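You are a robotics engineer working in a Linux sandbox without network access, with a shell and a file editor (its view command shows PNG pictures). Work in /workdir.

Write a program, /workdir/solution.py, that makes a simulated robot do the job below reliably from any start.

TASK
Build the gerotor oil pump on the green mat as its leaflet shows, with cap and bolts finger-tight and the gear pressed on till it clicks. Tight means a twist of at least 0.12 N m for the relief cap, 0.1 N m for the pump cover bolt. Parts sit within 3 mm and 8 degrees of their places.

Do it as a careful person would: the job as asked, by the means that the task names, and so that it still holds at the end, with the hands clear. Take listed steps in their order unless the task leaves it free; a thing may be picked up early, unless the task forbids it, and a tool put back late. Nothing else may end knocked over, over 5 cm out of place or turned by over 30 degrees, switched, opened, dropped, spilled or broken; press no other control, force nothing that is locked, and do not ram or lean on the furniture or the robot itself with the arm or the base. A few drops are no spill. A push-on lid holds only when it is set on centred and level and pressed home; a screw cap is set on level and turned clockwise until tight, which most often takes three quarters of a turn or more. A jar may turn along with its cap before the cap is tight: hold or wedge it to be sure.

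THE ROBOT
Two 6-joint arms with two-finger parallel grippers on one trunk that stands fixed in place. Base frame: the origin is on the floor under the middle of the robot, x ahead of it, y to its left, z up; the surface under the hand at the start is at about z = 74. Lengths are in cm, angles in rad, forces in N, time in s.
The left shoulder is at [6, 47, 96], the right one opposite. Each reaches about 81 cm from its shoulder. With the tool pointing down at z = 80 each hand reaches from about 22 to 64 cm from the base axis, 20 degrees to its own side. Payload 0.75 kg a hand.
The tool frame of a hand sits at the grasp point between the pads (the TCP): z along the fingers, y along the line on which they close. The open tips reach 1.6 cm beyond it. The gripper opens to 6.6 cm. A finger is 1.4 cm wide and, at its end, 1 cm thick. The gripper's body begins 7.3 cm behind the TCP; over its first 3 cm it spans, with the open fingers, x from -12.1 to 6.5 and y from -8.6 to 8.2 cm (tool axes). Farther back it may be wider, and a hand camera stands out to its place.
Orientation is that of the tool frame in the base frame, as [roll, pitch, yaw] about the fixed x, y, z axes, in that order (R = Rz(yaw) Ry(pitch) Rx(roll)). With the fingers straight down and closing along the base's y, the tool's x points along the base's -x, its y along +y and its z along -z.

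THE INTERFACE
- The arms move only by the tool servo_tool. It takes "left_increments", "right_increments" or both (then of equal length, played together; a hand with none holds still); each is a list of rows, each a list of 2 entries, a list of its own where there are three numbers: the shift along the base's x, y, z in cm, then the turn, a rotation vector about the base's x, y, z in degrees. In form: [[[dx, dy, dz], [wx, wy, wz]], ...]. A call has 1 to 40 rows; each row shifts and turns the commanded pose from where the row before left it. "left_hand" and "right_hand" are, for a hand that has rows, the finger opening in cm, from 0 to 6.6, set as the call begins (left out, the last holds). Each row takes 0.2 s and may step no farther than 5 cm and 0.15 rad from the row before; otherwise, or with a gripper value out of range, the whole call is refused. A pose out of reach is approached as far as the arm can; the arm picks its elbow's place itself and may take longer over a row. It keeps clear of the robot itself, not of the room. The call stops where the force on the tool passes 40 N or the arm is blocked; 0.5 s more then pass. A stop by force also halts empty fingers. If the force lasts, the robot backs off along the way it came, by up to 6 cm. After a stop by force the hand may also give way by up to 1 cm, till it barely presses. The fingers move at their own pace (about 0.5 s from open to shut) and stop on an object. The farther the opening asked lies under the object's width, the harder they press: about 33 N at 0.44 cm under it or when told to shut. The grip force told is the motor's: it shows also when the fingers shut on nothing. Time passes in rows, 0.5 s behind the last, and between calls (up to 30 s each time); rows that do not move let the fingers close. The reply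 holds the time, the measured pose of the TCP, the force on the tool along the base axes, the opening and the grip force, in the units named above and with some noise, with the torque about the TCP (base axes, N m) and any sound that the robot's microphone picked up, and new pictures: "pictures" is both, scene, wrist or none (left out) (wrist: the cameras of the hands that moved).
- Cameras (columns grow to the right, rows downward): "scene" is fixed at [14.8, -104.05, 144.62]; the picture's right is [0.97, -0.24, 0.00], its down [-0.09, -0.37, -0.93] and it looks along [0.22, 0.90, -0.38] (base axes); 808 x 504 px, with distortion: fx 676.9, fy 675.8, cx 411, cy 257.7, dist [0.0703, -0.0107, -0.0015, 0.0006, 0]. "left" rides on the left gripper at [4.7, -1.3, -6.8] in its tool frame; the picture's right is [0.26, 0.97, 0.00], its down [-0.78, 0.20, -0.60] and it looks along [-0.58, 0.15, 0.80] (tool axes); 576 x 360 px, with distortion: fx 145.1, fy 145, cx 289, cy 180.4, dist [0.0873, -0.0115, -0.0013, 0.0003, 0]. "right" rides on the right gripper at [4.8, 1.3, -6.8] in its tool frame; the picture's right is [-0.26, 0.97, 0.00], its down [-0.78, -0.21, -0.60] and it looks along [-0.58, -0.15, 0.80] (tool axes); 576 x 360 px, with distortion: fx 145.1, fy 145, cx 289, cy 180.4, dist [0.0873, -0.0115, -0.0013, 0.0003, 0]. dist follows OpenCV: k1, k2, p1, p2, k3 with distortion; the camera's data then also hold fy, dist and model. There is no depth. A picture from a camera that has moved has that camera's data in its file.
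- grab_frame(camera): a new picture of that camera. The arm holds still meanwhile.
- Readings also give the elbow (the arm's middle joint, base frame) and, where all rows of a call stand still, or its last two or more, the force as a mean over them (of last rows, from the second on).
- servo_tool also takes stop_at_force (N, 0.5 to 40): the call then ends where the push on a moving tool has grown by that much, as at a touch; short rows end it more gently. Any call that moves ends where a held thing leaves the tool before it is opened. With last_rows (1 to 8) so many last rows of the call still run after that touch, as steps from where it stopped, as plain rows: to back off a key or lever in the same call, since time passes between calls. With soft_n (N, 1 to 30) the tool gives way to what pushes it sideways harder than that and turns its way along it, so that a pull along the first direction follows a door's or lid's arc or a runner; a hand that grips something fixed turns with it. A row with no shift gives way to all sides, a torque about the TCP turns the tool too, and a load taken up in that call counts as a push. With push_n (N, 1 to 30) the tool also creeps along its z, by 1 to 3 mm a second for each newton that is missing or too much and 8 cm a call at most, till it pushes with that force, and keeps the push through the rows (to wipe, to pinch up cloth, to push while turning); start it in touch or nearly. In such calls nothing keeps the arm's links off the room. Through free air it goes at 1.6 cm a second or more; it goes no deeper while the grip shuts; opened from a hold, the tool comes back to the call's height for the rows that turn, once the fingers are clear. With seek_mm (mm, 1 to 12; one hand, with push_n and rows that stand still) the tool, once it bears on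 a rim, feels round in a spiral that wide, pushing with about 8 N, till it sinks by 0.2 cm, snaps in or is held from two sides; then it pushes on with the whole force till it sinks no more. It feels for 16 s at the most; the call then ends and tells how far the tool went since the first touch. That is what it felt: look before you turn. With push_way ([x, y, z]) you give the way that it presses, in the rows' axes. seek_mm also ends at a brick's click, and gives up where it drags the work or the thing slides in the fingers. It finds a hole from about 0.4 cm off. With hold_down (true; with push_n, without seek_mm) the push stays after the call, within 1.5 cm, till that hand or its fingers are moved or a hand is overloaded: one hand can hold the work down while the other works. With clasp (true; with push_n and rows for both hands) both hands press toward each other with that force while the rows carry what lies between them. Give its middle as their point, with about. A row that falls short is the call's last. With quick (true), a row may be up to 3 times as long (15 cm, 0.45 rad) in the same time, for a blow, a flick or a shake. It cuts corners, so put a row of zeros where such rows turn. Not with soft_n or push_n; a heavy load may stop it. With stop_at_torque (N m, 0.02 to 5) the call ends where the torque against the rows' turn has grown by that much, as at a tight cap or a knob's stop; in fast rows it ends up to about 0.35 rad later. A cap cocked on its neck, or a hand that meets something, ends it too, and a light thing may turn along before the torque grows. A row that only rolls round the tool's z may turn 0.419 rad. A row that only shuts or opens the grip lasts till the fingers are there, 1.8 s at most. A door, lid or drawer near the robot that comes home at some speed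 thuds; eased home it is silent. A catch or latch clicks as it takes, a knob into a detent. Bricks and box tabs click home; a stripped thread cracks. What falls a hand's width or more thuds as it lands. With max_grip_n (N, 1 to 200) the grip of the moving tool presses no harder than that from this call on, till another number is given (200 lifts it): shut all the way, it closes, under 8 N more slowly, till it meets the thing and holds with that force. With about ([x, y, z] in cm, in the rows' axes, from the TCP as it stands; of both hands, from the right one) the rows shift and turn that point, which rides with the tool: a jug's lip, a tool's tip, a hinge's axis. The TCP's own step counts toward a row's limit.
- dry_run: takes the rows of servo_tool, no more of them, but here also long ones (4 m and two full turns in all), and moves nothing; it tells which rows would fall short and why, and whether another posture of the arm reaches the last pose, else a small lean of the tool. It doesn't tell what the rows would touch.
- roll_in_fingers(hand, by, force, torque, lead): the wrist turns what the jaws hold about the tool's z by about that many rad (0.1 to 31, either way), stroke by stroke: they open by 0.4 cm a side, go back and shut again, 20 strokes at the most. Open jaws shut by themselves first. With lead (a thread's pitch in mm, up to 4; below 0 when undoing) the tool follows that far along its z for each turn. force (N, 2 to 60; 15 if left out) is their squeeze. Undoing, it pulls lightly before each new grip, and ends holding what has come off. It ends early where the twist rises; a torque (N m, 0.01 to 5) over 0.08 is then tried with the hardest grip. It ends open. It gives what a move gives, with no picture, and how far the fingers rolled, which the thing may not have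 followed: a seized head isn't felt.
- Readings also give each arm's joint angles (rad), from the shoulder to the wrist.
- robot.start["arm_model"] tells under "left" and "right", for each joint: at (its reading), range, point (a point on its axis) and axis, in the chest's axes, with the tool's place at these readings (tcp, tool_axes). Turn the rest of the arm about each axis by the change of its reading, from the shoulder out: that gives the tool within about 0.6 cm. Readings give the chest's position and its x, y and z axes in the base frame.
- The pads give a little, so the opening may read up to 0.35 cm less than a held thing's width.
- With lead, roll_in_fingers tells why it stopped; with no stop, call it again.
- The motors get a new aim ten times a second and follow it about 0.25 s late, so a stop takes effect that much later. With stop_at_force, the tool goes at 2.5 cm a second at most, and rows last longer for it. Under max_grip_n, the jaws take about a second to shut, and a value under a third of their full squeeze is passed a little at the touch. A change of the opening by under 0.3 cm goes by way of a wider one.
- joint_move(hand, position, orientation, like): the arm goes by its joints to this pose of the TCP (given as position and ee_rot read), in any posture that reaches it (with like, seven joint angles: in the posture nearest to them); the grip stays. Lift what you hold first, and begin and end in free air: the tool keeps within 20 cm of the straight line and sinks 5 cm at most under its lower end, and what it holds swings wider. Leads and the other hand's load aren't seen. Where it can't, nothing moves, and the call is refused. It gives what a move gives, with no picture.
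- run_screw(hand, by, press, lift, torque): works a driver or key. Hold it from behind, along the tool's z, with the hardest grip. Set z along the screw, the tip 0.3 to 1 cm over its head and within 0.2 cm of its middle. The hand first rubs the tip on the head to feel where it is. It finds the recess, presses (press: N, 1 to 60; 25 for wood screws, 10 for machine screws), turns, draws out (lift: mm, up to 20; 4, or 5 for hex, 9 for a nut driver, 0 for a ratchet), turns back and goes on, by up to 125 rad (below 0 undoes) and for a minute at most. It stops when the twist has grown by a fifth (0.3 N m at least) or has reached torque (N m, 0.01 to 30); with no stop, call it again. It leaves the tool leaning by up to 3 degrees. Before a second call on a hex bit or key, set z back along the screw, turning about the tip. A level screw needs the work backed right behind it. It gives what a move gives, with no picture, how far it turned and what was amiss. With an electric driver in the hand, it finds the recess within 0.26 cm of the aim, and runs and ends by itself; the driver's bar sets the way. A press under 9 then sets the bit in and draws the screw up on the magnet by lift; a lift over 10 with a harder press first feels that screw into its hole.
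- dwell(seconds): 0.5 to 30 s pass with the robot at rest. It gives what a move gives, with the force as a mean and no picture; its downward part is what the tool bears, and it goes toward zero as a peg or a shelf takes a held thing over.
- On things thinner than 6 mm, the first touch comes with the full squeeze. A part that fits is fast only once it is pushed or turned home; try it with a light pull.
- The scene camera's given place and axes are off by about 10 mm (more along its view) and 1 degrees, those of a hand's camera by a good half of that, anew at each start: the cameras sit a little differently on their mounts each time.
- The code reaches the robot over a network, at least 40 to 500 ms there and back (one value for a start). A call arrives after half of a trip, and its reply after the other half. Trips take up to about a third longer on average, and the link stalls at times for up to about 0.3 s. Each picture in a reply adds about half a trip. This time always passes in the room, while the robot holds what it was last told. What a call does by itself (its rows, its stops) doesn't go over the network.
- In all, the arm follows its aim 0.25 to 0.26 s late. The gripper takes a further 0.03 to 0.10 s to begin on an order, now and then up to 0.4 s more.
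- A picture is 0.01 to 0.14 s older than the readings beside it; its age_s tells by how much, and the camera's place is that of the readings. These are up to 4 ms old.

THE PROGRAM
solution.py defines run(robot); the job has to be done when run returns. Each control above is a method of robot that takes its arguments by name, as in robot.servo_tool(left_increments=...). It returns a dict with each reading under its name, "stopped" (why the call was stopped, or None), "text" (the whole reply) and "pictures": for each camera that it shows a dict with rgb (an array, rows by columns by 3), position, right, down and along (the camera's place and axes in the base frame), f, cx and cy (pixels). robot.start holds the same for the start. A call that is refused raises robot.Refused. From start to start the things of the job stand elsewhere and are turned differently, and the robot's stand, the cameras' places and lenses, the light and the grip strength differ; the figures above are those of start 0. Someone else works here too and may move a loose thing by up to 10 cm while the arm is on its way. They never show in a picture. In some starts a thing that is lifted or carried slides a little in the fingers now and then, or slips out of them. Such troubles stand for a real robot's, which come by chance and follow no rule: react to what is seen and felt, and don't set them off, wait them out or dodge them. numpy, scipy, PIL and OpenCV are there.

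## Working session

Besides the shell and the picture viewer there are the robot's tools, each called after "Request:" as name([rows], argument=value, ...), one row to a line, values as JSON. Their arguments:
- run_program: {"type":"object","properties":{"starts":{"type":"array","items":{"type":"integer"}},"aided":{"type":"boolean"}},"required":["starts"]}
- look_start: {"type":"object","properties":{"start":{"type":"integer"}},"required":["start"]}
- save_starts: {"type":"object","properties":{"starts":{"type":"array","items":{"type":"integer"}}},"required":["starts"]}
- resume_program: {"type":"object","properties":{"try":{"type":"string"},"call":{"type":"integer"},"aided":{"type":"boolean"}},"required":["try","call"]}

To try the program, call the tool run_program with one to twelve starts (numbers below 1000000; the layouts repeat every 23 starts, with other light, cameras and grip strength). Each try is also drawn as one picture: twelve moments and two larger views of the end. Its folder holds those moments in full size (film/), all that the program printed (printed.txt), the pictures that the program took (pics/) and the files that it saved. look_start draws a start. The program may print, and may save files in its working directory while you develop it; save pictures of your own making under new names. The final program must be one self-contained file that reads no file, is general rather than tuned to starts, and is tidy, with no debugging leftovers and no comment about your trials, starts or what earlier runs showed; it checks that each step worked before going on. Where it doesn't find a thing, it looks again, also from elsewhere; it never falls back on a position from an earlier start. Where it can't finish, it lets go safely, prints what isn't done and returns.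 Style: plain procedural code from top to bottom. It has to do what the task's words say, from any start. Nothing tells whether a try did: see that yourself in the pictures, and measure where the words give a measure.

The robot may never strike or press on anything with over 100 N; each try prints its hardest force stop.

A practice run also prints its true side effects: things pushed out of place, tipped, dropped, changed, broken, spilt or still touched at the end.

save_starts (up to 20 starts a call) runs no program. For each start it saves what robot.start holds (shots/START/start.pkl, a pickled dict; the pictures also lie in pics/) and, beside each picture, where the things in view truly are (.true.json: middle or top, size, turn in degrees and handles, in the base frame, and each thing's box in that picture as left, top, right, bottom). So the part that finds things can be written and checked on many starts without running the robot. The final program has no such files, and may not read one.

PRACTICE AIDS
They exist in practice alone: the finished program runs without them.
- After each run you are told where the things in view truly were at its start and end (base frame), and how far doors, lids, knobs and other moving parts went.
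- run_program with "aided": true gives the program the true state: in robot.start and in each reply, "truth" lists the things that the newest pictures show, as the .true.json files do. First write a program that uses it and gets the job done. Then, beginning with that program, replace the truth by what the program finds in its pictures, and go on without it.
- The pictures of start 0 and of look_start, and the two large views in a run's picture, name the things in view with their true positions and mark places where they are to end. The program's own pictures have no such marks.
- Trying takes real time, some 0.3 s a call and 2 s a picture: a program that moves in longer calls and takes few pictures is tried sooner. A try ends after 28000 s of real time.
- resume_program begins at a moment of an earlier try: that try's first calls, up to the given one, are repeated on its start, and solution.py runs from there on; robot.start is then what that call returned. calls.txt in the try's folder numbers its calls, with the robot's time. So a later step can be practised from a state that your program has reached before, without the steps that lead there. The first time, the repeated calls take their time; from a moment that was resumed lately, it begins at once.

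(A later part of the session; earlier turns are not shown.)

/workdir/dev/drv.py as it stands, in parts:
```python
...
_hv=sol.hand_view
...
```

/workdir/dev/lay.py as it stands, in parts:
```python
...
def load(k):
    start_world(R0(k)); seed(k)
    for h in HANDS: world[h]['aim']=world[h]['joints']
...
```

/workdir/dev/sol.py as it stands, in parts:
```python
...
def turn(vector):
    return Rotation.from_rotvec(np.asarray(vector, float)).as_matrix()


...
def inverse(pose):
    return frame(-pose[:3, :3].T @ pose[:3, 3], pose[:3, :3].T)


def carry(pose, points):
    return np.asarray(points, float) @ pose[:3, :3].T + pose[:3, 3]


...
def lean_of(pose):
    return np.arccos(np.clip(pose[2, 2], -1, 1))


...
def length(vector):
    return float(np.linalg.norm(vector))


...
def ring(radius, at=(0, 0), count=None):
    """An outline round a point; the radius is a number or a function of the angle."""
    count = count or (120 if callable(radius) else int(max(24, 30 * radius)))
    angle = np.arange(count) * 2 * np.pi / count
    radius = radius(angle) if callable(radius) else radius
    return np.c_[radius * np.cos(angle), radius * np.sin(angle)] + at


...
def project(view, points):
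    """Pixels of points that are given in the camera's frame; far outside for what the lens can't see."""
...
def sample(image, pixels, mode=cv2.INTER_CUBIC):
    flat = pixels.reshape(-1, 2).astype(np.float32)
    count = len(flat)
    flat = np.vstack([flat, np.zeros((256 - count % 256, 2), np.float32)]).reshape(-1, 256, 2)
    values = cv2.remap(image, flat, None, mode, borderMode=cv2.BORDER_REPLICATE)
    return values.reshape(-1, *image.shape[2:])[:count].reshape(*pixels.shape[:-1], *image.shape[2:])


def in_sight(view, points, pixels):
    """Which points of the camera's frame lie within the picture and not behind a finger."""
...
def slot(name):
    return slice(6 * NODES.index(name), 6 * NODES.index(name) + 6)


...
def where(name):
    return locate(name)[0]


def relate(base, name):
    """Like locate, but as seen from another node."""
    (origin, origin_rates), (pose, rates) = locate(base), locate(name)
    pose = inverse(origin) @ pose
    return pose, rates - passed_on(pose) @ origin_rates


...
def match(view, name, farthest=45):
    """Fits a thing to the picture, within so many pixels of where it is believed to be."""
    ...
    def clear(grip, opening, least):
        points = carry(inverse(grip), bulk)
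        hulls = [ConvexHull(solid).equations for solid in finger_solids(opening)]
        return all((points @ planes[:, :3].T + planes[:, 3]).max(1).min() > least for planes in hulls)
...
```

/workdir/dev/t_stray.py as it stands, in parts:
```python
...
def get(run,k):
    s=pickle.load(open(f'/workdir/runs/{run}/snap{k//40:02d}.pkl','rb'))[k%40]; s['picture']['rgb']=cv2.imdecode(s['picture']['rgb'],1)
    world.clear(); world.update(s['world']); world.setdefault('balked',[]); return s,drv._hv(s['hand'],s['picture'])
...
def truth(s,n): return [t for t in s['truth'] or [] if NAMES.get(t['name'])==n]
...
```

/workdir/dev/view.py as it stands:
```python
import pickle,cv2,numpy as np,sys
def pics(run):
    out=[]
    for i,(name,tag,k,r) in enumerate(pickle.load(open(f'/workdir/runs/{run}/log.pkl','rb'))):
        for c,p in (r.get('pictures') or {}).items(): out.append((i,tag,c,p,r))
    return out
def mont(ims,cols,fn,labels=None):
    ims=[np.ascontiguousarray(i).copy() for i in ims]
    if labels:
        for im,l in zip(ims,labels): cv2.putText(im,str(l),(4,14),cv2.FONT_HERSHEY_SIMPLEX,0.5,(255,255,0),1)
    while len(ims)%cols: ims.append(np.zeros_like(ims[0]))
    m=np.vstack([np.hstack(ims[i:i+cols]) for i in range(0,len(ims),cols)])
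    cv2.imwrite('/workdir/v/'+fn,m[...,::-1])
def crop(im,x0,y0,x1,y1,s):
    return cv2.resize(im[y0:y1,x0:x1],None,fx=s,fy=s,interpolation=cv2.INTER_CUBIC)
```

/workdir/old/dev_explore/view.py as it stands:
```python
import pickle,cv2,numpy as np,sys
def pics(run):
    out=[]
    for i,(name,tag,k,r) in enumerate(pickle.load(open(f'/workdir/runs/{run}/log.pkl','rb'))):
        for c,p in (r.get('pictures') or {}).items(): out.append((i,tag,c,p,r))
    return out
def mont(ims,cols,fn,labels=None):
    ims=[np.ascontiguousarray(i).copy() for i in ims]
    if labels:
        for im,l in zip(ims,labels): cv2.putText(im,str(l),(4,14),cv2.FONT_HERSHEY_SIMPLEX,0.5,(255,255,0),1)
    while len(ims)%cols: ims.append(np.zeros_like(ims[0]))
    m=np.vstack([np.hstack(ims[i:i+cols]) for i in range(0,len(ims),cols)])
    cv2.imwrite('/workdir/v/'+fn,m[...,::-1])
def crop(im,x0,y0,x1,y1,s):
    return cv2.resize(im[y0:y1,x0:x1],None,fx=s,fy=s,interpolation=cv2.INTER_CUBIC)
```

```bash
cd /workdir; cat src/s3_parts.py; cat src/s4_fit.py
```

```text
# ---------------------------------------------------------------- the kit and the gripper

MAT = 74.0
BODY_TOP, POCKET_FLOOR, ECCENTRIC = 2.76, 1.38, 0.29
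TOWER, TOWER_TOP, NECK_TOP = (0.0, 5.83), 3.15, 4.1
EAR, PLATE, BOSS_TOP, SHAFT_TOP, RACK_TOP = 4.9, 0.62, 2.0, 5.5, 2.0


def outer_teeth(angle):
    angle = wrap(angle, 2 * np.pi / 5)
    chord = 0.82 ** 2 - (2.36 * np.sin(angle)) ** 2
    return np.minimum(2.2, np.where(chord > 0, 2.36 * np.cos(angle) - np.sqrt(np.abs(chord)), 9))


def ears(radius, foot, top, kind):
    return [(ring(radius, (side * EAR, 0), 36), foot, top, kind) for side in (-1, 1)]


def port(angle):
    return box(3.5, 5.5, -0.8, 0.8) @ turn(UP * angle)[:2, :2].T, 0.3, 1.9, "blank"


SHAPES = {kind: make_shape(prisms) for kind, prisms in {
    "body": [(ring(4.0), 0, BODY_TOP, "solid"), *ears(1.12, 0, BODY_TOP, "solid"),
             (box(-4.6, 4.6, -0.8, 0.8), 0, BODY_TOP, "blank"), (box(-0.7, 0.7, 3.5, 5.5), 0, 1.8, "blank"),
             port(-np.pi / 3), port(-2 * np.pi / 3),
             (ring(1.3, TOWER), 0, TOWER_TOP, "solid"), (ring(0.91, TOWER, 36), TOWER_TOP, NECK_TOP, "solid"),
             (ring(0.675, TOWER, 30), 1, NECK_TOP, "hole"),
             (ring(2.865, (ECCENTRIC, 0)), POCKET_FLOOR, BODY_TOP, "hole"),
             (ring(0.635, count=30), -0.1, POCKET_FLOOR, "hole"), *ears(0.45, 0.5, BODY_TOP, "hole")],
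    "outer rotor": [(ring(2.75), 0, 1.4, "solid"), (ring(outer_teeth), -0.1, 1.4, "hole")],
    "inner rotor": [(ring(0.6), -1.1, 0, "solid"), (ring(lambda a: 1.5 + 0.31 * np.cos(4 * a), count=80), 0, 1.38, "solid"),
                    (ring(0.6), 1.38, 3.6, "solid"), (ring(0.49), 3.6, SHAFT_TOP, "solid")],
    "plunger": [(ring(0.59), 0, 1.55, "solid")],
    "spring": [(ring(0.55), 0, 2.35, "solid")],
    "cap": [(hexagon(2.17), 0, 1.9, "solid")],
    "cover": [(ring(3.99), 0, PLATE, "solid"), *ears(1.12, 0, PLATE, "solid"),
              (box(-4.6, 4.6, -0.7, 0.7), 0, PLATE, "blank"), (ring(1.38), PLATE, BOSS_TOP, "solid"),
              (ring(0.66), -0.1, BOSS_TOP, "hole"), *ears(0.46, -0.1, PLATE, "hole")],
    "bolt": [(ring(0.4), -1.5, 0, "solid"), (ring(0.85, count=30), 0, 0.18, "solid"), (hexagon(1.3), 0.18, 1.1, "solid")],
    "gear": [(ring(lambda a: 2.14 + 0.17 * np.clip(1.3 * np.cos(24 * a), -1, 1), count=192), 0, 0.95, "solid"),
             (ring(1.09), 0.95, 1.77, "solid"), (ring(0.57), -0.1, 1.77, "hole")],
    "rack": [(box(-2.85, 23.0, -1.6, 1.6, 0.3), 0, RACK_TOP, "solid")],
}.items()}
THINGS = ["body", "cover", "outer rotor", "gear", "rack", "cap", "inner rotor", "bolt 1", "bolt 2", "plunger", "spring"]
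# Where the parts stand in the rack, and where they end on the body, in the order of the leaflet.
RACK_HOLES = {"inner rotor": upright(0, 0, RACK_TOP, 0.44), "bolt 1": upright(8.1, 0, RACK_TOP, np.pi / 6),
              "bolt 2": upright(13.6, 0, RACK_TOP, np.pi / 6), "spring": upright(19.6, 0, 0.9)}
SEATS = {"outer rotor": (ECCENTRIC, 0, POCKET_FLOOR), "inner rotor": (0, 0, POCKET_FLOOR), "plunger": (*TOWER, 0.6),
         "spring": (*TOWER, 2.2), "cap": (*TOWER, 3.15), "cover": (0, 0, BODY_TOP), "bolt 1": (-EAR, 0, 3.48),
         "bolt 2": (EAR, 0, 3.48), "gear": (0, 0, POCKET_FLOOR + 3.55)}

TIP = np.array([0.19, 0.0, 1.67])
# Cuts through a finger in the tool's frame: z, x from and to, y from and to (outward from the opening).
FINGER = [(1.67, -0.3, 0.67, 0.0, 0.22), (-1.33, -1.36, 1.29, 0.15, 1.48), (-4.2, -2.4, 1.9, 0.2, 4.2)]
FINGER_EDGES = [((0.48, 0.0, 1.67), (-0.1, 0.0, 1.67)), ((-0.371, 0.02, 1.46), (-1.567, 0.341, -1.93)),
                ((0.716, 0.305, 1.46), (1.166, 1.23, -0.73))]


def kind_of(name):
    return name.rstrip(" 12")


def shape_of(name):
    return SHAPES[kind_of(name)]


def finger_solids(opening):
    """The corners of four convex pieces that make up the two fingers."""
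    return [np.array([(x, side * (opening / 2 + y), z) for z, x0, x1, y0, y1 in cuts for x in (x0, x1) for y in (y0, y1)])
            for side in (-1, 1) for cuts in zip(FINGER, FINGER[1:])]


def finger_outline(opening):
    """The fingers' edges against the background, and the way out at each point."""
    edges, outward = [], []
    for side in (-1, 1):
        for label, (ends, way) in enumerate(zip(FINGER_EDGES, ((0, 0, 1), (0, -1, 0), (0, 1, 0)))):
            a, b = (np.array(ends) + (0, opening / 2, 0)) * (1, side, 1)
            points = np.linspace(a, b, int(length(b - a) / 0.1))
            edges.append(np.c_[points, np.tile([*(b - a) / length(b - a), label + 5 * side, 1.0], (len(points), 1))])
            outward.append(np.tile(np.multiply(way, (1, side, 1)), (len(points), 1)))
    return np.vstack(edges), np.vstack(outward)


def gripper_boxes(opening):
    """Boxes (x, y and z, each from and to) round the gripper in the tool's frame."""
    pieces = (0.8, 0.9, 0.3, 1.67), (1.35, 1.5, -1.4, 0.3), (2.0, 2.6, -3.5, -1.4), (2.5, 3.6, -7.3, -3.5)
    fingers = [(-x, x, opening / 2, opening / 2 + y, z0, z1) for x, y, z0, z1 in pieces]
    return np.array(fingers + [(x0, x1, -y1, -y0, z0, z1) for x0, x1, y0, y1, z0, z1 in fingers]
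                    + [(-2.8, 2.8, -8.7, 8.7, -11, -7.2), (2.8, 7.0, -2.8, 2.8, -9.5, -6.5),
                       (-12.3, -2.8, -3, 3, -16, -9.5), (-3.2, 3.2, -3.5, 3.5, -22, -11)]).reshape(-1, 3, 2)
# ---------------------------------------------------------------- pictures and edge fitting


def sharpened(image):
    """A picture with less grain and, whatever the camera, edges of about the same sharpness."""
    fine, wider, coarse = (cv2.GaussianBlur(np.asarray(image, np.float32), (0, 0), size) for size in (0.5, 1.2, 2))
    steep, gentle = (np.hypot(*np.gradient(blurred.mean(2))) for blurred in (fine, coarse))
    crests = (gentle > 8) & (steep >= 0.95 * cv2.dilate(steep, np.ones((3, 3))))
    sharpness = np.median(np.r_[steep[crests] / gentle[crests], 2.6])
    return fine + float(np.interp(sharpness, (1.7, 2.0, 2.3, 2.7), (1.9, 1.0, 0.45, 0))) * (fine - wider)


def make_view(picture):
    axes = np.array([picture["right"], picture["down"], picture["along"]], float).T
    return {"tone": sharpened(picture["rgb"]), "told": frame(picture["position"], turn(turn_vector(axes))),
            "focus": np.array([picture["f"], picture.get("fy", picture["f"])]),
            "centre": np.array([picture["cx"], picture["cy"]]),
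            "lens": np.asarray(picture.get("dist", np.zeros(5)), float), "fingers": []}


def project(view, points):
    """Pixels of points that are given in the camera's frame; far outside for what the lens can't see."""
    depth = np.maximum(points[..., 2], 1e-3)
    x, y = points[..., 0] / depth, points[..., 1] / depth
    k1, k2, p1, p2, k3 = view["lens"]
    square = np.minimum(x * x + y * y, 5.0)
    gain = 1 + square * (k1 + square * (k2 + square * k3))
    bent = np.stack([x * gain + 2 * p1 * x * y + p2 * (square + 2 * np.minimum(x * x, 5)),
                     y * gain + 2 * p2 * x * y + p1 * (square + 2 * np.minimum(y * y, 5))], -1)
    return np.clip(bent * view["focus"] + view["centre"], -5000, 5000)


def sample(image, pixels, mode=cv2.INTER_CUBIC):
    flat = pixels.reshape(-1, 2).astype(np.float32)
    count = len(flat)
    flat = np.vstack([flat, np.zeros((256 - count % 256, 2), np.float32)]).reshape(-1, 256, 2)
    values = cv2.remap(image, flat, None, mode, borderMode=cv2.BORDER_REPLICATE)
    return values.reshape(-1, *image.shape[2:])[:count].reshape(*pixels.shape[:-1], *image.shape[2:])


def in_sight(view, points, pixels):
    """Which points of the camera's frame lie within the picture and not behind a finger."""
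    rows, columns = view["tone"].shape[:2]
    seen = (pixels > 3).all(-1) & (pixels[..., 0] < columns - 4) & (pixels[..., 1] < rows - 4)
    for planes in view["fingers"]:
        slope = points @ planes[:, :3].T + 1e-9
        cut = (0.1 - planes[:, 3]) / slope
        seen &= np.where(slope < 0, cut, 0).max(-1) > np.minimum(np.where(slope > 0, cut, 1).min(-1), 1)
    return seen


def outline_in(view, pose, edges):
    """Where the picture shows a thing's edges, for a pose of it in the camera's frame."""
    points = carry(pose, edges[:, :3])
    pixels = project(view, points)
    along = project(view, carry(pose, edges[:, :3] + 0.02 * edges[:, 3:6])) - pixels
    stretch = np.linalg.norm(along, axis=1)
    keep = in_sight(view, points, pixels) & (stretch > 0.2 * np.median(np.r_[stretch, 1e-3]))
    edges, pixels, along = edges[keep], pixels[keep], along[keep] / stretch[keep, None]
    normal = np.c_[along[:, 1], -along[:, 0]]
    weight = edges[:, 7].copy()
    if len(edges) > 1:
        a, b = cKDTree(pixels).query_pairs(2.6, output_type="ndarray").T
        same = edges[a, 6] == edges[b, 6]
        weight /= np.maximum(1, (1 + np.bincount(np.r_[a[same], b[same]], minlength=len(edges))) / 3.5)
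        apart = np.abs(((pixels[a] - pixels[b]) * normal[a]).sum(1))
        crowded = ~same & (np.abs((normal[a] * normal[b]).sum(1)) > 0.8) & (apart > 0.35)
        weight[np.unique(np.r_[a[crowded], b[crowded]])] *= 0.2
    return {"points": edges[:, :3], "pixels": pixels, "normal": normal, "weight": weight}


def edge_offsets(view, pixels, normal, reach):
    """How far along each normal the most likely edge lies, and how clear it is (0 to 1)."""
    offsets = np.arange(-reach - 1, reach + 1.01, 0.5)
    colour = sample(view["tone"], pixels[:, None] + normal[:, None] * offsets[None, :, None])
    slope = np.linalg.norm(colour[:, 2:] - colour[:, :-2], axis=2)
    offsets = offsets[2:-2]
    left, middle, right = slope[:, :-2], slope[:, 1:-1], slope[:, 2:]
    floor = 6 + 0.05 * colour.mean((1, 2))[:, None]
    clear = middle ** 2 / (middle ** 2 + floor ** 2) * (middle >= left) * (middle > right)
    best = (clear * middle ** 0.4 * np.exp(-0.7 * (offsets / reach) ** 2)).argmax(1)
    pick = np.arange(len(pixels)), best
    bend = np.minimum(left[pick] - 2 * middle[pick] + right[pick], -1e-6)
    return offsets[best] + 0.5 * np.clip(0.5 * (left[pick] - right[pick]) / bend, -0.5, 0.5), clear[pick]


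def edge_rates(view, pose, points, normal):
    """How the edges move along their normals for each of the six steps of the thing in its own frame."""
    pixels = project(view, carry(pose, points))
    moves = [np.tile(axis, (len(points), 1)) for axis in np.eye(3)] + [np.cross(axis, points) for axis in np.eye(3)]
    return np.stack([((project(view, carry(pose, points + 1e-4 * move)) - pixels) * normal).sum(1) * 1e4
                     for move in moves], 1)


def fit_pose(view, pose, edges, stiffness, prior, reaches=(3, 2.5, 2, 1.5, 1.5)):
    """Fits a thing's pose in the camera to the picture's edges; the stiffness ties it to the prior pose.
    Neighbouring edge points err alike, so a long outline counts for less than its number of points."""
    fit = {"pose": pose, "score": 0.0, "count": 0.0, "strain": 0.0}
    for reach in reaches:
        seen = outline_in(view, pose, edges)
        count = float(seen["weight"].sum())
        if count < 3:
            return dict(fit, score=0.0)
        offset, clear = edge_offsets(view, seen["pixels"], seen["normal"], reach)
        rates = edge_rates(view, pose, seen["points"], seen["normal"])
        away, step = difference(prior, pose), np.zeros(6)
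        worth = seen["weight"] * clear * 12 / np.sqrt(count + 9)
        for softness in (reach, reach / 2, reach / 4, reach / 4):
            weight = worth / (1 + ((offset - rates @ step) / softness) ** 2)
            information = rates.T @ (rates * weight[:, None])
            step = np.linalg.solve(information + stiffness, rates.T @ (weight * offset) - stiffness @ away)
        pose = pose @ nudge(step)
        match = clear * np.exp(-0.5 * ((offset - rates @ step) / 0.6) ** 2)
        fit = {"pose": pose, "score": float(np.average(match, weights=seen["weight"])), "count": count,
               "information": information, "strain": float((away + step) @ stiffness @ (away + step))}
    return fit


def edge_map(image, blur):
    """For each pixel, the two parts of its edge direction doubled, each scaled by how clear the edge is."""
    across, down = (cv2.Sobel(image, cv2.CV_32F, a, 1 - a, ksize=3, scale=0.125) for a in (1, 0))
    xx, yy, xy = (across * across).sum(2), (down * down).sum(2), (across * down).sum(2)
    size = xx + yy + (5 + 0.04 * image.mean(2)) ** 2
    return cv2.GaussianBlur(np.dstack([(xx - yy) / size, 2 * xy / size]), (0, 0), blur)


def doubled(normal):
    return np.c_[normal[:, 0] ** 2 - normal[:, 1] ** 2, 2 * normal[:, 0] * normal[:, 1]]


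def best_shifts(view, seen, reach, count):
    """The shifts in pixels, within the reach, that lay an outline best on the picture's edges."""
    if "edges" not in view:
        view["edges"] = edge_map(view["tone"], 0.9)
    padded = np.pad(view["edges"], ((reach, reach), (reach, reach), (0, 0)))
    total = np.zeros((2 * reach + 1, 2 * reach + 1), np.float32)
    ways = (doubled(seen["normal"]) * seen["weight"][:, None]).astype(np.float32)
    for (column, row), way in zip(np.rint(seen["pixels"]).astype(int), ways):
        total += padded[row:row + 2 * reach + 1, column:column + 2 * reach + 1] @ way
    rows, columns = np.nonzero(total == cv2.dilate(total, np.ones((5, 5), np.uint8)))
    return [np.array([columns[i], rows[i]]) - reach for i in np.argsort(-total[rows, columns])[:count]]


def search_pose(view, prior, edges, spread, farthest):
    """The best fit of a thing that is expected at a pose in the camera, give or take a covariance."""
    stiffness = np.linalg.inv(spread)
    seen = outline_in(view, prior, edges)
    if seen["weight"].sum() < 3:
        return {"pose": prior, "score": 0.0, "count": 0.0, "strain": 0.0, "reach": 0}
    axes = np.repeat(np.eye(2), len(seen["points"]), axis=0)
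    rates = edge_rates(view, prior, np.vstack([seen["points"]] * 2), axes)
    weighted = rates * np.tile(seen["weight"], 2)[:, None] / seen["weight"].sum()
    reach = int(np.clip(3 * np.sqrt(((rates @ spread) * weighted).sum() / 2), 2, farthest))
    fits = []
    for shift in best_shifts(view, seen, reach, 1 + (reach > 3) + 2 * (reach > 12)):
        step = np.linalg.solve(weighted.T @ rates + stiffness / 5, weighted.T @ (axes @ shift))
        fits.append(fit_pose(view, prior @ nudge(step), edges, stiffness, prior))
    best = max(fits, key=lambda fit: fit["score"] - 0.004 * fit["strain"])
    if 0.2 < best["score"] < 0.55 and best["count"] > 100:
        best = fit_pose(view, best["pose"], edges, stiffness, prior)
    return dict(best, reach=reach)


def find_mount(pictures, told, opening):
    """The camera's true pose on its gripper, from the fingers' outline in pictures with different backgrounds."""
    view = make_view(dict(pictures[0], rgb=np.max([picture["rgb"] for picture in pictures], axis=0)))
    outline, outward = finger_outline(opening)
    light = cv2.GaussianBlur(np.clip(view["tone"].max(2), 45, 95), (0, 0), 1.5)
    steps = np.stack(np.meshgrid(*(np.arange(-span, span + 0.01, 0.15) for span in (1.5, 1.5, 2.4))), -1).reshape(-1, 1, 3)
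    outside, inside = (sample(light, project(view, carry(inverse(told), outline[::2, :3] + side * outward[::2] - steps)),
                              cv2.INTER_LINEAR).mean(1) for side in (0.15, -0.15))
    start = frame(steps[np.argmax(outside - inside), 0]) @ told
    stiffness = passed_on(start).T @ np.diag(1 / np.square([0.5, 0.5, 0.5, 0.007, 0.007, 0.007])) @ passed_on(start)
    fit = fit_pose(view, inverse(start), outline, stiffness, inverse(start), reaches=(4, 3, 3, 2, 1.5, 1.5))
    return inverse(fit["pose"]), fit["score"]
```

```bash
cd /workdir; cat dev/t_crop.py dev/t_stray.py dev/ed.py; cat src/s5_world.py
```

```text
"""crops round a part: t_crop.py name run:pic,pic run:pic ..."""
from t_stray import *
from view import mont
n=sys.argv[1]; ims=[]; labs=[]
for a in sys.argv[2:]:
    run,ks=a.split(':'); run=run.replace('_','_start')
    for k in map(int,ks.split(',')):
        s,v=get(run,k); world.update(s.get('after',{})); c=project(v,carry(v['back']@relate(v['hand'],n)[0],np.array(MID[n],float)))
        h=float(__import__('os').environ.get('H',30)); sc=110/h; M=np.array([[sc,0,-(c[0]-h)*sc],[0,sc,-(c[1]-h)*sc]])
        ims.append(cv2.warpAffine(s['picture']['rgb'],M,(220,220),flags=cv2.INTER_CUBIC)); t=truth(s,n); labs.append(f"{a.split(':')[0][4:]}/{k} t{t[0]['tilt'] if t else '?'}")
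mont(ims,min(5,len(ims)),'a.png',labs)
from drv import *
def get(run,k):
    s=pickle.load(open(f'/workdir/runs/{run}/snap{k//40:02d}.pkl','rb'))[k%40]; s['picture']['rgb']=cv2.imdecode(s['picture']['rgb'],1)
    world.clear(); world.update(s['world']); world.setdefault('balked',[]); return s,drv._hv(s['hand'],s['picture'])
import drv
def truth(s,n): return [t for t in s['truth'] or [] if NAMES.get(t['name'])==n]
if __name__=='__main__':
    run,n=sys.argv[1:3]
    for k in map(int,sys.argv[3].split(',')):
        s,v=get(run,k); t=truth(s,n); t0=time.time()
        if world['parent'][n] is not None: stand(n,upright(*where(n)[:2,3],MAT),(1,.2))
        for o in THINGS:
            if o!=n: measure(v,o)
        b=truth(s,'body'); off=carry(where('body'),MID['body'])-b[0]['centre'] if b else 0
        f=spot(v,n,where('body')[:3,3],14,True)
        print(k,'eye',(where(s['hand'])@world[s['hand']]['mount'])[:3,3].round(),'true',t and (np.array(t[0]['centre'])+off,t[0]['tilt']),[('%.2f'%m,carry(p,MID[n]),round(np.degrees(lean_of(p)))) for i,(m,p) in enumerate(f) if not any(rests_alike(n,p,q,.8) for _,q in f[:i])],'%.1fs'%(time.time()-t0))
import re
def sub(f,a,b):
    f='/workdir/src/'+f; s=open(f).read(); assert s.count(a)==1,(f,a[:50],s.count(a)); open(f,'w').write(s.replace(a,b))
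def func(f,name,new):
    f='/workdir/src/'+f; s=open(f).read(); i=s.index('def '+name+'('); j=re.search(r'\n\n\n(?=\S)|\Z',s[i:]).start()+i
    new=new.strip('\n')
    open(f,'w').write(s[:i]+new+s[j:]+('\n' if j==len(s) else '') if new else s[:i]+s[j:].lstrip('\n'))
# ---------------------------------------------------------------- what the robot believes
# One Kalman filter holds the errors of the joint readings, the play of each arm and the pose of every thing.
# Each node has six entries in it. A thing's parent is the room (None), a hand or the pump body.

HANDS = ("left", "right")
JOINTS = [0, 1, 3, 4, 5, 6]
NODES = [hand + part for hand in HANDS for part in (" joints", " play", "")] + THINGS
PLAY = np.array([0.12, 0.12, 0.1, 0.005, 0.005, 0.005])
BAND = np.array([0.002, 0.02, 0.0075, 0.0025, 0.0042, 0.0025])
world = {}


def slot(name):
    return slice(6 * NODES.index(name), 6 * NODES.index(name) + 6)


def known(name):
    return name in world["pose"]


def make_chain(start, hand):
    """The arm's joints. Those that count the other way round in a mirrored arm get a sign, so both arms read alike."""
    model = start["arm_model"][hand]
    chest = frame(start["chest position"], np.array(start["chest axes"], float).T)
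    axes = np.array(model["axis"], float)[JOINTS] @ chest[:3, :3].T
    signs = np.where([1, 0, 0, 1, 0, 1], -np.sign(axes[0, 2]), 1)
    tool = turn(turn_vector(np.array(model["tool_axes"], float).T))
    return {"at": np.array(model["at"], float)[JOINTS] * signs, "range": np.array(model["range"], float)[JOINTS],
            "signs": signs, "axes": axes * (signs / np.linalg.norm(axes, axis=1))[:, None],
            "points": carry(chest, np.array(model["point"], float)[JOINTS]), "tool": chest @ frame(model["tcp"], tool)}


def forward(chain, joints):
    """The tool's pose, and its shift and turn in base axes for a step of each joint."""
    turns = Rotation.from_rotvec(chain["axes"] * (joints - chain["at"])[:, None]).as_matrix()
    pose, points, axes = np.eye(4), [], []
    for point, axis, matrix in zip(chain["points"], chain["axes"], turns):
        points.append(carry(pose, point))
        axes.append(pose[:3, :3] @ axis)
        pose = pose @ frame(point - matrix @ point, matrix)
    pose = pose @ chain["tool"]
    return pose, np.vstack([np.cross(axes, pose[:3, 3] - points).T, np.transpose(axes)])


def solve_joints(chain, goal, joints):
    """The joint angles near the given ones that reach the goal, or None."""
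    scale = np.array([1, 1, 1, 20, 20, 20])
    for _ in range(25):
        pose, rates = forward(chain, joints)
        miss, rates = gap(pose, goal) * scale, rates * scale[:, None]
        if length(miss) < 0.002:
            return joints
        step = np.linalg.solve(rates.T @ rates + 0.02 * np.eye(6), rates.T @ miss)
        joints = joints + step / max(1, np.abs(step).max() / 0.4)
    return None


def read_pose(reply, hand):
    return frame(reply[hand + "_position"], Rotation.from_euler("xyz", reply[hand + "_ee_rot"]).as_matrix())


def set_node(name, parent, pose, spread):
    """Gives a node a new pose that owes nothing to what was believed before."""
    world["parent"][name], world["pose"][name] = parent, pose
    world["spread"][slot(name), :] = world["spread"][:, slot(name)] = 0
    doubt(name, spread)


def stand(name, pose, spread, lean=0.002):
    """Like set_node, for a thing that rests on the mat: it is free to shift and turn only on the level."""
    set_node(name, None, pose, np.zeros(6))
    doubt(name, [spread[0], spread[0], 0.02 + lean, lean, lean, spread[1]], LEVEL)


def doubt(name, spread, axes=None, pivot=(0, 0, 0)):
    """The node may have shifted, and turned about one of its points, by so much: in its own axes or in a pose's."""
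    turned = np.eye(6) if axes is None else np.kron(np.eye(2), where(name)[:3, :3].T @ axes[:3, :3])
    steps = passed_on(inverse(frame(pivot))) @ turned * spread
    world["spread"][slot(name), slot(name)] += steps @ steps.T


def doubt_arm(hand):
    """Drops all certainty about an arm's errors, and keeps only the best guess at those of its joints."""
    world["spread"][slot(hand + " joints"), :] = world["spread"][:, slot(hand + " joints")] = 0
    doubt(hand + " joints", np.radians([2.5, 1.5, 2.5, 6, 3, 4]))
    set_node(hand + " play", hand + " joints", np.eye(4), PLAY)
    set_node(hand, hand + " play", np.eye(4), [0.15, 0.1, 0.3, 0.005, 0.007, 0.005])


def start_world(robot):
    world.clear()
    world.update(robot=robot, parent={}, pose={}, spread=np.zeros((6 * len(NODES),) * 2), walls=np.zeros((0, 3)),
                 working=None, heard="", astray=set(), failed=[], cleared=[], balked=[])
    for hand in HANDS:
        told = inverse(read_pose(robot.start, hand)) @ make_view(robot.start["pictures"][hand])["told"]
        world[hand] = {"chain": make_chain(robot.start, hand), "mount": told, "error": np.zeros(6), "sag": np.zeros(6),
                       "band": BAND, "aim": None}
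        doubt_arm(hand)
    take_readings(robot.start)


def take_readings(reply):
    """Notes where the motors stand. The farther an arm has gone, the less is known of its play."""
    for hand in HANDS:
        arm = world[hand]
        pose, arm["angles"] = read_pose(reply, hand), reply[hand + "_joint angles"]
        rough = np.array(arm["angles"])[JOINTS] * arm["chain"]["signs"]
        joints = solve_joints(arm["chain"], pose, rough)
        keep = np.exp(-length(gap(arm.get("read", pose), pose) * [1, 1, 1, 10, 10, 10]) / 10)
        arm.update(read=pose, joints=rough if joints is None else joints, opening=reply[hand + "_gripper_width"])
        name = hand + " play"
        world["pose"][name] = nudge(keep * difference(np.eye(4), world["pose"][name]))
        world["spread"][slot(name), :] *= keep
        world["spread"][:, slot(name)] *= keep
        doubt(name, PLAY * np.sqrt(1 - keep ** 2))


def locate(name):
    """A node's pose in the room, and its step in its own axes for each entry of the filter."""
    rates = np.zeros((6, len(world["spread"])))
    if name is None:
        return np.eye(4), rates
    if name.endswith("joints"):
        arm = world[name.split()[0]]
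        pose, turned = forward(arm["chain"], arm["joints"] + arm["error"])
        rates[:, slot(name)] = np.kron(np.eye(2), pose[:3, :3].T) @ turned
        return pose, rates
    base, rates = locate(world["parent"][name])
    rates = passed_on(world["pose"][name]) @ rates
    rates[:, slot(name)] += np.eye(6)
    return base @ world["pose"][name], rates


def where(name):
    return locate(name)[0]


def relate(base, name):
    """Like locate, but as seen from another node."""
    (origin, origin_rates), (pose, rates) = locate(base), locate(name)
    pose = inverse(origin) @ pose
    return pose, rates - passed_on(pose) @ origin_rates


def attach(name, parent):
    """From now on the thing moves with this parent."""
    pose, rates = relate(parent, name)
    change = np.eye(len(world["spread"]))
    change[slot(name)] = rates
    world["spread"] = change @ world["spread"] @ change.T
    world["parent"][name], world["pose"][name] = parent, pose


def displace(name, step):
    """Moves a node by a known step in its own frame."""
    change = np.eye(len(world["spread"]))
    change[slot(name), slot(name)] = passed_on(step)
    world["spread"] = change @ world["spread"] @ change.T
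    world["pose"][name] = nudge(difference(np.eye(4), world["pose"][name] @ step))


def learn(rates, step, information):
    """Takes in a measurement that has moved the entries picked by the rates by this step."""
    shared = world["spread"] @ rates.T
    before = np.linalg.inv(rates @ shared)
    gain = shared @ before
    spread = world["spread"] - gain @ shared.T + gain @ np.linalg.inv(before + information) @ gain.T
    world["spread"] = (spread + spread.T) / 2
    change = gain @ step
    for hand in HANDS:
        world[hand]["error"] = world[hand]["error"] + change[slot(hand + " joints")]
    for name in world["pose"]:
        world["pose"][name] = world["pose"][name] @ nudge(change[slot(name)])


def hand_view(hand, picture):
    view = make_view(picture)
    back = inverse(world[hand]["mount"])
    solids = finger_solids(world[hand]["opening"])
    fingers = [ConvexHull(carry(back, solid)).equations for solid in solids]
    return dict(view, hand=hand, joints=world[hand]["joints"], back=back, fingers=fingers)


def children_of(parent):
    return [name for name in THINGS if known(name) and world["parent"][name] == parent]


def edges_of(view, name):
    """The edges that the camera should see of a thing and of all that it carries, in the thing's own frame."""
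    group, back = [name] + children_of(name), inverse(where(name))
    eye = (back @ where(view["hand"]) @ inverse(view["back"]))[:3, 3]
    others = [(shape_of(other), back @ where(other)) for other in THINGS if other not in group and known(other)]
    screens = [(shape, place) for shape, place in others if length(np.cross(place[:3, 3], eye)) / length(eye)
               < np.abs(shape["bounds"]).max() + np.abs(shape_of(name)["bounds"]).max()]
    return visible_edges([(shape_of(member), back @ where(member)) for member in group], screens, eye)


def prominence(view, name):
    """A measure of how much a picture should show of a thing."""
    points = carry(view["back"] @ relate(view["hand"], name)[0], shape_of(name)["edges"][::5, :3])
    return in_sight(view, points, project(view, points)) @ (1 / np.linalg.norm(points, axis=1))


def match(view, name, farthest=45):
    """Fits a thing to the picture, within so many pixels of where it is believed to be."""
    pose, rates = relate(view["hand"], name)
    pose = view["back"] @ pose
    edges = edges_of(view, name) if prominence(view, name) else np.zeros((0, 8))
    fit = search_pose(view, pose, edges, rates @ world["spread"] @ rates.T, farthest)
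    return dict(fit, rates=rates, step=difference(pose, fit["pose"]))


def measure(view, name, farthest=45):
    """Whether the picture shows the thing where it is believed to be; if so, the belief is corrected.
    The wider the search and the less there is to see, the better the fit has to be."""
    fit = match(view, name, farthest)
    good = fit["score"] > 0.42 + np.clip(0.7 * (fit["reach"] - 3) / (fit["count"] + 1), 0, 0.3) and fit["strain"] < 30
    if good:
        learn(fit["rates"], fit["step"], fit["information"])
    return good
```

```bash
cd /workdir/dev; export OMP_NUM_THREADS=1 OPENBLAS_NUM_THREADS=1; H=22 python3 t_crop.py cap 031_957:57,67,68,69,70,71,94,122 031_952:84,85,93,16,74,75 031_947:71,79,105 030_939:101,105,111
```

```text
(no output)
```

View /workdir/v/a.png

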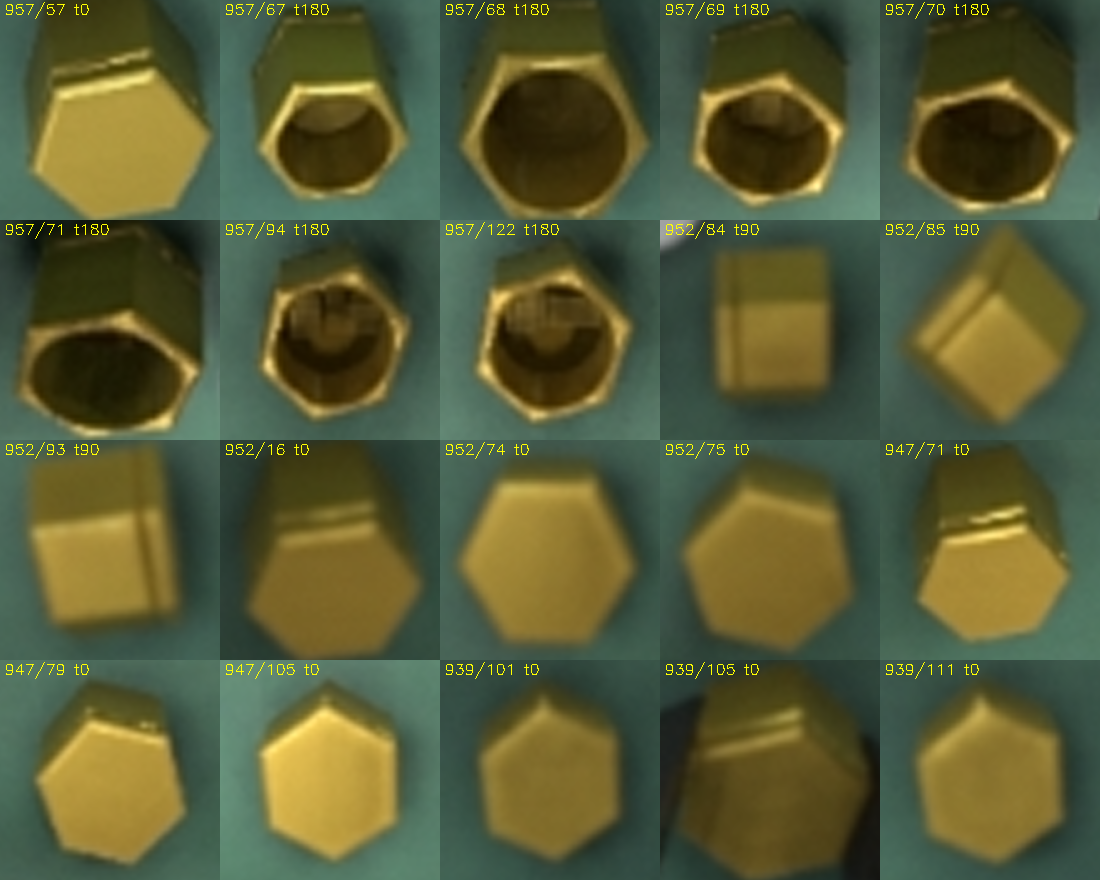

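```bash
cd /workdir; sed -n 1,81p src/s1_geom.py | grep -n "def \|^[A-Z]" ; grep -n -A6 "def ring\|def hexagon" src/s2_shape.py; sed -n 1,80p dev/tracer.py; ls runs | wc -l; du -sh runs
```

```text
10:UP = np.array([0.0, 0.0, 1.0])
11:LEVEL = np.eye(4)
14:def turn(vector):
18:def turn_vector(matrix):
22:def frame(place=(0, 0, 0), axes=None):
30:def upright(x, y, z, yaw=0.0):
34:def inverse(pose):
38:def carry(pose, points):
42:def nudge(step):
46:def difference(pose, other):
52:def gap(pose, goal):
57:def passed_on(pose):
63:def yaw_of(pose):
67:def lean_of(pose):
71:def wrap(angle, period=2 * np.pi):
75:def heading(angle):
79:def length(vector):
6:def ring(radius, at=(0, 0), count=None):
7-    """An outline round a point; the radius is a number or a function of the angle."""
8-    count = count or (120 if callable(radius) else int(max(24, 30 * radius)))
9-    angle = np.arange(count) * 2 * np.pi / count
10-    radius = radius(angle) if callable(radius) else radius
11-    return np.c_[radius * np.cos(angle), radius * np.sin(angle)] + at
12-
--
24:def hexagon(flats):
25-    return polygon(ring(flats / np.sqrt(3), count=6), 0.1)
26-
27-
28-def filled(shape, points, layer="solid"):
29-    low, high = shape[layer]
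30-    cell = np.rint((points[..., :2] - shape["corner"]) / CELL).astype(int)
"""wraps the main steps of sol with logging"""
from drv import *
import drv, functools
def short(a):
    if isinstance(a,str): return a
    if isinstance(a,np.ndarray) and a.shape==(4,4): return f'{a[:3,3].round(1)}t{np.degrees(min(tilt_of(a),lean_of(a))):.0f}'
    if isinstance(a,float): return f'{a:.2f}'
    return ''
def wrapf(name,after=None,before=True):
    f=getattr(sol,name)
    def g(*a,**k):
        flush()
        if before: print(f"# {name}",*[short(x) for x in a],f"@{D['calls']}")
        r=f(*a,**k); flush()
        if after: after(r,*a)
        return r
    setattr(sol,name,g)
def st(h,t=''):
    r=D['last']; print('  ',t,'tip',carry(where(h),TIP),'Fz',r[h+'_force'][2],'p %.1f'%pressure(h),'tw %.3f lag %.0f'%(twist_of(h,r),100*strain_of(h)),'w',r[h+'_gripper_width'])
def inhand(n): P=world['pose'][n]; print('   in hand',n,P[:3,3],'axis',P[:3,2],'w',world[world['parent'][n]]['opening']); tr(n)
def install():
    wrapf('survey',lambda r:[tr(n) for n in ('body','cover','inner rotor')]); wrapf('choose_arm',lambda r:print('   main',world['main']))
    wrapf('fit'); wrapf('inspect',lambda r,n:tr(n)); wrapf('pick',lambda r,h,n,g:inhand(n)); wrapf('put',lambda r,h,n,p:tr(n)); wrapf('insert',lambda r,n:tr(n,'body'))
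    wrapf('check_hold',lambda r,v,n:(r or print('   not seen in hand',n),inhand(n)),False); wrapf('lower',lambda r,h,g,*a:print('   lowered %.2f'%r,'miss',miss_of(h,g,*a[:1])[:2],'p %.1f'%pressure(h)),False)
    wrapf('check_home',lambda r,n,*a:(print('   seated',r,world['pose'][n][:3,3],'lean %.0f yaw %.0f'%(np.degrees(lean_of(world['pose'][n])),np.degrees(yaw_of(world['pose'][n])))),tr(n,'body')))
    wrapf('screw_in',lambda r,n:tr(n,'body')); wrapf('press_on',lambda r,n:tr(n,'body')); wrapf('back_off'); wrapf('set_down'); wrapf('note_miss'); wrapf('regain',lambda r,n:(print('   regained',n,world['parent'][n],where(n)[:3,3]),tr(n,'body'))); wrapf('true_up',lambda r,n:tr(n,'body'))
    wrapf('take_hold',lambda r,h,n:(st(h,'hold %s z %.2f'%(r,world['pose'][n][2,3])),tr(n,'body')),False); wrapf('tighten',lambda r,h:print('   tight',r))
    wrapf('roll',lambda r,h,a,p=1,*x:st(h,'stroke' if p>.05 else 'creep %.0f'%(1000*world[h]['joints'][5])) if p<.2 else None,False)
    wrapf('spot',lambda r,v,n,*a:print('   spot',n,*['%.2f%s'%(m,short(p)) for i,(m,p) in enumerate(r) if not any(rests_alike(n,p,q,.8) for _,q in r[:i])]) if r or 'mat' in world else None,False)
    _p=print
    def trouble(*a):
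        flush(); _p(*a,f"@{D['calls']}")
        if 'slipped' in str(a[-1]): _p('    lost at',carry(where(world['working']),TIP),'body',where('body')[:2,3],'t',D['last']['time'])
        if a[0]=='Trouble:': _p('    at',' < '.join(f.name for f in traceback.extract_tb(sys.exc_info()[2])[::-1] if f.name not in('g','persist')))
    sol.print=trouble
def go(robot):
    begin(robot); install()
    try: sol.run(Spy(robot))
    except Exception: traceback.print_exc(file=sys.stdout)
    finally: end()
127
8.5G	runs
```

```bash
cd /workdir/dev; export OMP_NUM_THREADS=1 OPENBLAS_NUM_THREADS=1; cat > t_capway.py <<'EOF'
"""evidence for the cap's way up in all logged pictures in which it is loose and near"""
from t_stray import *
import glob,os
def shades(view, name, points):
    return sample(view["tone"][..., 1], project(view, carry(view["back"] @ relate(view["hand"], name)[0], points)))
def marks(view):
    x,y,z=where("cap")[2,:3]
    if abs(z)>0.7:
        out=[]
        for radii in ((0.7,1.1),(0.6,1.08),(0.75,1.05)):
            bore,corners=(np.median(shades(view,"cap",np.c_[ring(r,count=6),[1.9*(z>0)]*6])) for r in radii)
            out.append(bore/corners)
        return out
    flat=np.array([[(1.08,a,b) for a in np.linspace(-.4,.4,7)] for b in np.linspace(0,1.9,39)])@turn(UP*np.arctan2(y,x)).T
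    p=shades(view,"cap",flat).mean(1)
    dips=(np.minimum(p[:-6],p[6:])-p[3:-3])/p.mean()
    return [dips[1:8].max(),dips[-8:-1].max(),*np.round(p/p.mean()*10)]
for run in sorted(os.path.basename(r) for pat in sys.argv[1:] for r in glob.glob(f'/workdir/runs/{pat}_*')):
    for f in sorted(glob.glob(f'/workdir/runs/{run}/snap*.pkl')):
        if not f[-6:-4].isdigit(): continue
        for i,s in enumerate(pickle.load(open(f,'rb'))):
            a=s.get('after'); t=truth(s,'cap')
            if not a or not t or 'mat' not in s['world'] or a['parent'].get('cap',1) is not None: continue
            if s['world']['parent']['cap'] is None and np.trace(a['spread'][slot('cap'),slot('cap')])==np.trace(s['world']['spread'][slot('cap'),slot('cap')]): continue
            world.clear(); world.update(s['world']); world.update(a)
            P=inverse(world[s['hand']]['mount'])@relate(s['hand'],'cap')[0]; d=length(P[:3,3])
            if d>30 or abs(length(world[s['hand']]['mount'][:3,3])-0)>99: continue
            s['picture']['rgb']=cv2.imdecode(s['picture']['rgb'],1); v=drv._hv(s['hand'],s['picture'])
            pts=carry(P,np.array([[0,0,1.9],[0,0,0]])); px=project(v,pts)
            if not in_sight(v,pts,px).all(): continue
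            sc=match(v,'cap',3)['score']
            ang=np.degrees(np.arccos(-(P[:3,2]@P[:3,3])/d))
            print(run,int(f[-6:-4])*40+i,'tilt',t[0]['tilt'],'lean %.0f d %.0f ang %.0f score %.2f'%(np.degrees(lean_of(where('cap'))),d,ang,sc),*['%.2f'%m if j<3 else '%d'%m for j,m in enumerate(marks(v))],flush=True)
EOF
(python3 t_capway.py 031 026 > /tmp/cw1.txt 2>&1 &) ; timeout 550 python3 t_capway.py 030 029 028 027 > /tmp/cw2.txt 2>&1; wc -l /tmp/cw?.txt; tail -3 /tmp/cw2.txt
```

```text
  269 /tmp/cw1.txt
  236 /tmp/cw2.txt
  505 total
030_start939 113 tilt 0 lean 0 d 12 ang 26 score 0.69 1.16 1.11 1.06
030_start939 114 tilt 0 lean 0 d 11 ang 30 score 0.60 1.12 1.08 1.03
030_start940 20 tilt 0 lean 0 d 21 ang 51 score 0.77 0.93 0.93 0.95
```

```bash
cd /workdir/dev; sleep 5; pgrep -f t_capway; cat /tmp/cw?.txt | awk '$4==0' | sort -k13 -n | head -22; echo; cat /tmp/cw?.txt | awk '$4==0' | wc -l; cat /tmp/cw?.txt | awk '$4!=0' | cut -c1-190 | head -70
```

```text
9120
026_start727 178 tilt 0 lean 0 d 14 ang 10 score 0.59 0.75 0.71 0.71
030_start938 69 tilt 0 lean 0 d 13 ang 21 score 0.79 0.75 0.76 0.76
030_start938 67 tilt 0 lean 0 d 13 ang 14 score 0.75 0.76 0.75 0.79
030_start926 64 tilt 0 lean 0 d 13 ang 19 score 0.78 0.77 0.76 0.76
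030_start936 91 tilt 0 lean 0 d 14 ang 18 score 0.80 0.79 0.78 0.79
026_start727 179 tilt 0 lean 0 d 13 ang 16 score 0.72 0.81 0.81 0.80
030_start938 71 tilt 0 lean 0 d 10 ang 27 score 0.66 0.81 0.83 0.88
026_start727 98 tilt 0 lean 0 d 14 ang 15 score 0.71 0.82 0.81 0.79
026_start727 181 tilt 0 lean 0 d 10 ang 22 score 0.51 0.83 0.80 0.79
030_start926 63 tilt 0 lean 0 d 15 ang 16 score 0.87 0.83 0.83 0.86
030_start938 61 tilt 0 lean 0 d 12 ang 16 score 0.78 0.83 0.82 0.84
030_start926 65 tilt 0 lean 0 d 11 ang 24 score 0.72 0.84 0.84 0.85
030_start936 92 tilt 0 lean 0 d 12 ang 22 score 0.81 0.84 0.86 0.85
026_start884 32 tilt 0 lean 0 d 14 ang 18 score 0.79 0.85 0.85 0.84
030_start938 68 tilt 0 lean 0 d 12 ang 9 score 0.64 0.85 0.84 0.88
030_start938 70 tilt 0 lean 0 d 12 ang 24 score 0.72 0.85 0.83 0.85
026_start652 22 tilt 0 lean 0 d 15 ang 14 score 0.79 0.86 0.87 0.84
026_start751 111 tilt 0 lean 0 d 14 ang 13 score 0.72 0.86 0.86 0.86
030_start928 92 tilt 0 lean 0 d 14 ang 19 score 0.80 0.86 0.85 0.85
026_start727 180 tilt 0 lean 0 d 11 ang 20 score 0.56 0.87 0.80 0.84
030_start930 23 tilt 0 lean 0 d 14 ang 20 score 0.83 0.87 0.88 0.87
026_start652 104 tilt 0 lean 0 d 14 ang 14 score 0.84 0.88 0.90 0.92

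646
026_start552 93 tilt 90 lean 90 d 15 ang 112 score 0.70 0.28 0.01 6.00 8 10 10 10 9 8 7 8 10 11 11 11 10 10 11 11 11 11 11 11 11 11 10 10 10 10 10 10 10 10 10 11 11 11 11 10 10 9
026_start552 94 tilt 90 lean 90 d 13 ang 84 score 0.65 0.03 0.49 5.00 6 8 9 11 11 11 11 10 10 10 10 10 10 11 11 11 10 10 11 11 11 11 11 11 11 11 11 11 11 10 8 6 7 9 11 12 11 9
026_start552 95 tilt 90 lean 90 d 12 ang 103 score 0.61 0.49 0.03 6.00 9 10 11 11 10 7 6 8 10 11 11 11 11 11 11 11 11 11 11 11 11 11 11 11 11 11 10 10 10 10 10 11 11 11 11 9 8 7
026_start552 96 tilt 90 lean 90 d 10 ang 106 score 0.58 0.39 0.02 8.00 10 11 10 10 9 7 6 9 11 11 11 11 10 10 10 10 10 10 10 10 10 11 11 11 11 11 11 11 11 11 11 11 11 11 11 10 8 7
026_start552 97 tilt 90 lean 90 d 9 ang 109 score 0.57 0.34 -0.00 9.00 11 11 10 10 9 7 7 10 12 12 11 10 10 10 10 10 10 10 10 10 10 10 10 10 10 10 10 10 10 10 11 11 11 11 11 10 8 7
026_start552 101 tilt 90 lean 90 d 13 ang 103 score 0.74 0.41 0.02 9.00 12 13 13 13 11 9 9 11 13 13 12 12 11 11 10 10 10 10 10 9 9 9 9 9 9 9 9 9 9 9 9 9 9 9 9 9 8 7
026_start552 102 tilt 90 lean 90 d 13 ang 99 score 0.72 0.43 0.01 8.00 10 12 13 12 11 9 8 10 12 13 13 12 12 11 11 10 10 10 10 10 10 10 9 9 9 9 9 9 9 9 9 9 9 9 9 9 8 8
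026_start552 103 tilt 90 lean 90 d 13 ang 65 score 0.74 0.02 0.30 7.00 8 9 9 9 9 9 9 9 9 9 9 9 9 9 9 9 10 10 10 10 10 10 10 11 11 11 12 13 14 12 10 9 11 12 12 13 12 9
026_start552 104 tilt 90 lean 90 d 11 ang 60 score 0.66 0.02 0.25 7.00 8 9 9 9 9 9 8 8 9 9 9 9 9 9 9 9 9 9 9 9 10 10 10 10 10 11 11 13 15 13 10 10 11 11 12 13 14 12
026_start552 105 tilt 90 lean 90 d 10 ang 56 score 0.65 0.01 0.31 7.00 8 9 9 9 9 9 9 9 9 9 9 9 9 9 9 9 9 10 10 10 10 10 10 10 10 10 11 12 15 14 10 9 10 11 11 13 14 12
026_start552 109 tilt 90 lean 90 d 14 ang 65 score 0.65 0.01 0.41 6.00 7 9 10 11 11 11 11 10 10 10 10 10 11 11 11 11 11 11 11 11 11 11 11 11 11 11 11 11 11 9 7 7 8 10 11 11 10 7
026_start552 110 tilt 90 lean 89 d 13 ang 84 score 0.66 -0.00 0.52 5.00 5 7 8 10 11 11 11 10 10 10 10 10 10 10 10 10 10 10 10 10 10 11 11 11 11 11 11 12 12 11 9 7 6 8 11 13 12 11
026_start552 111 tilt 90 lean 90 d 14 ang 75 score 0.66 -0.00 0.46 6.00 7 9 10 11 11 11 11 11 11 11 11 11 11 11 11 11 11 11 11 11 11 11 11 11 11 11 11 10 9 7 6 7 9 11 11 10 8 5
026_start552 112 tilt 90 lean 90 d 12 ang 75 score 0.57 0.00 0.53 6.00 7 9 11 11 11 11 11 11 11 11 11 11 11 11 11 11 11 11 11 11 11 11 11 11 11 11 11 11 9 7 5 7 9 11 11 10 8 5
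026_start552 113 tilt 90 lean 90 d 11 ang 71 score 0.53 0.00 0.51 6.00 7 9 10 11 11 11 11 11 11 11 11 11 11 11 11 11 11 11 11 11 11 11 11 11 11 11 11 11 10 8 6 6 8 11 11 11 9 6
```

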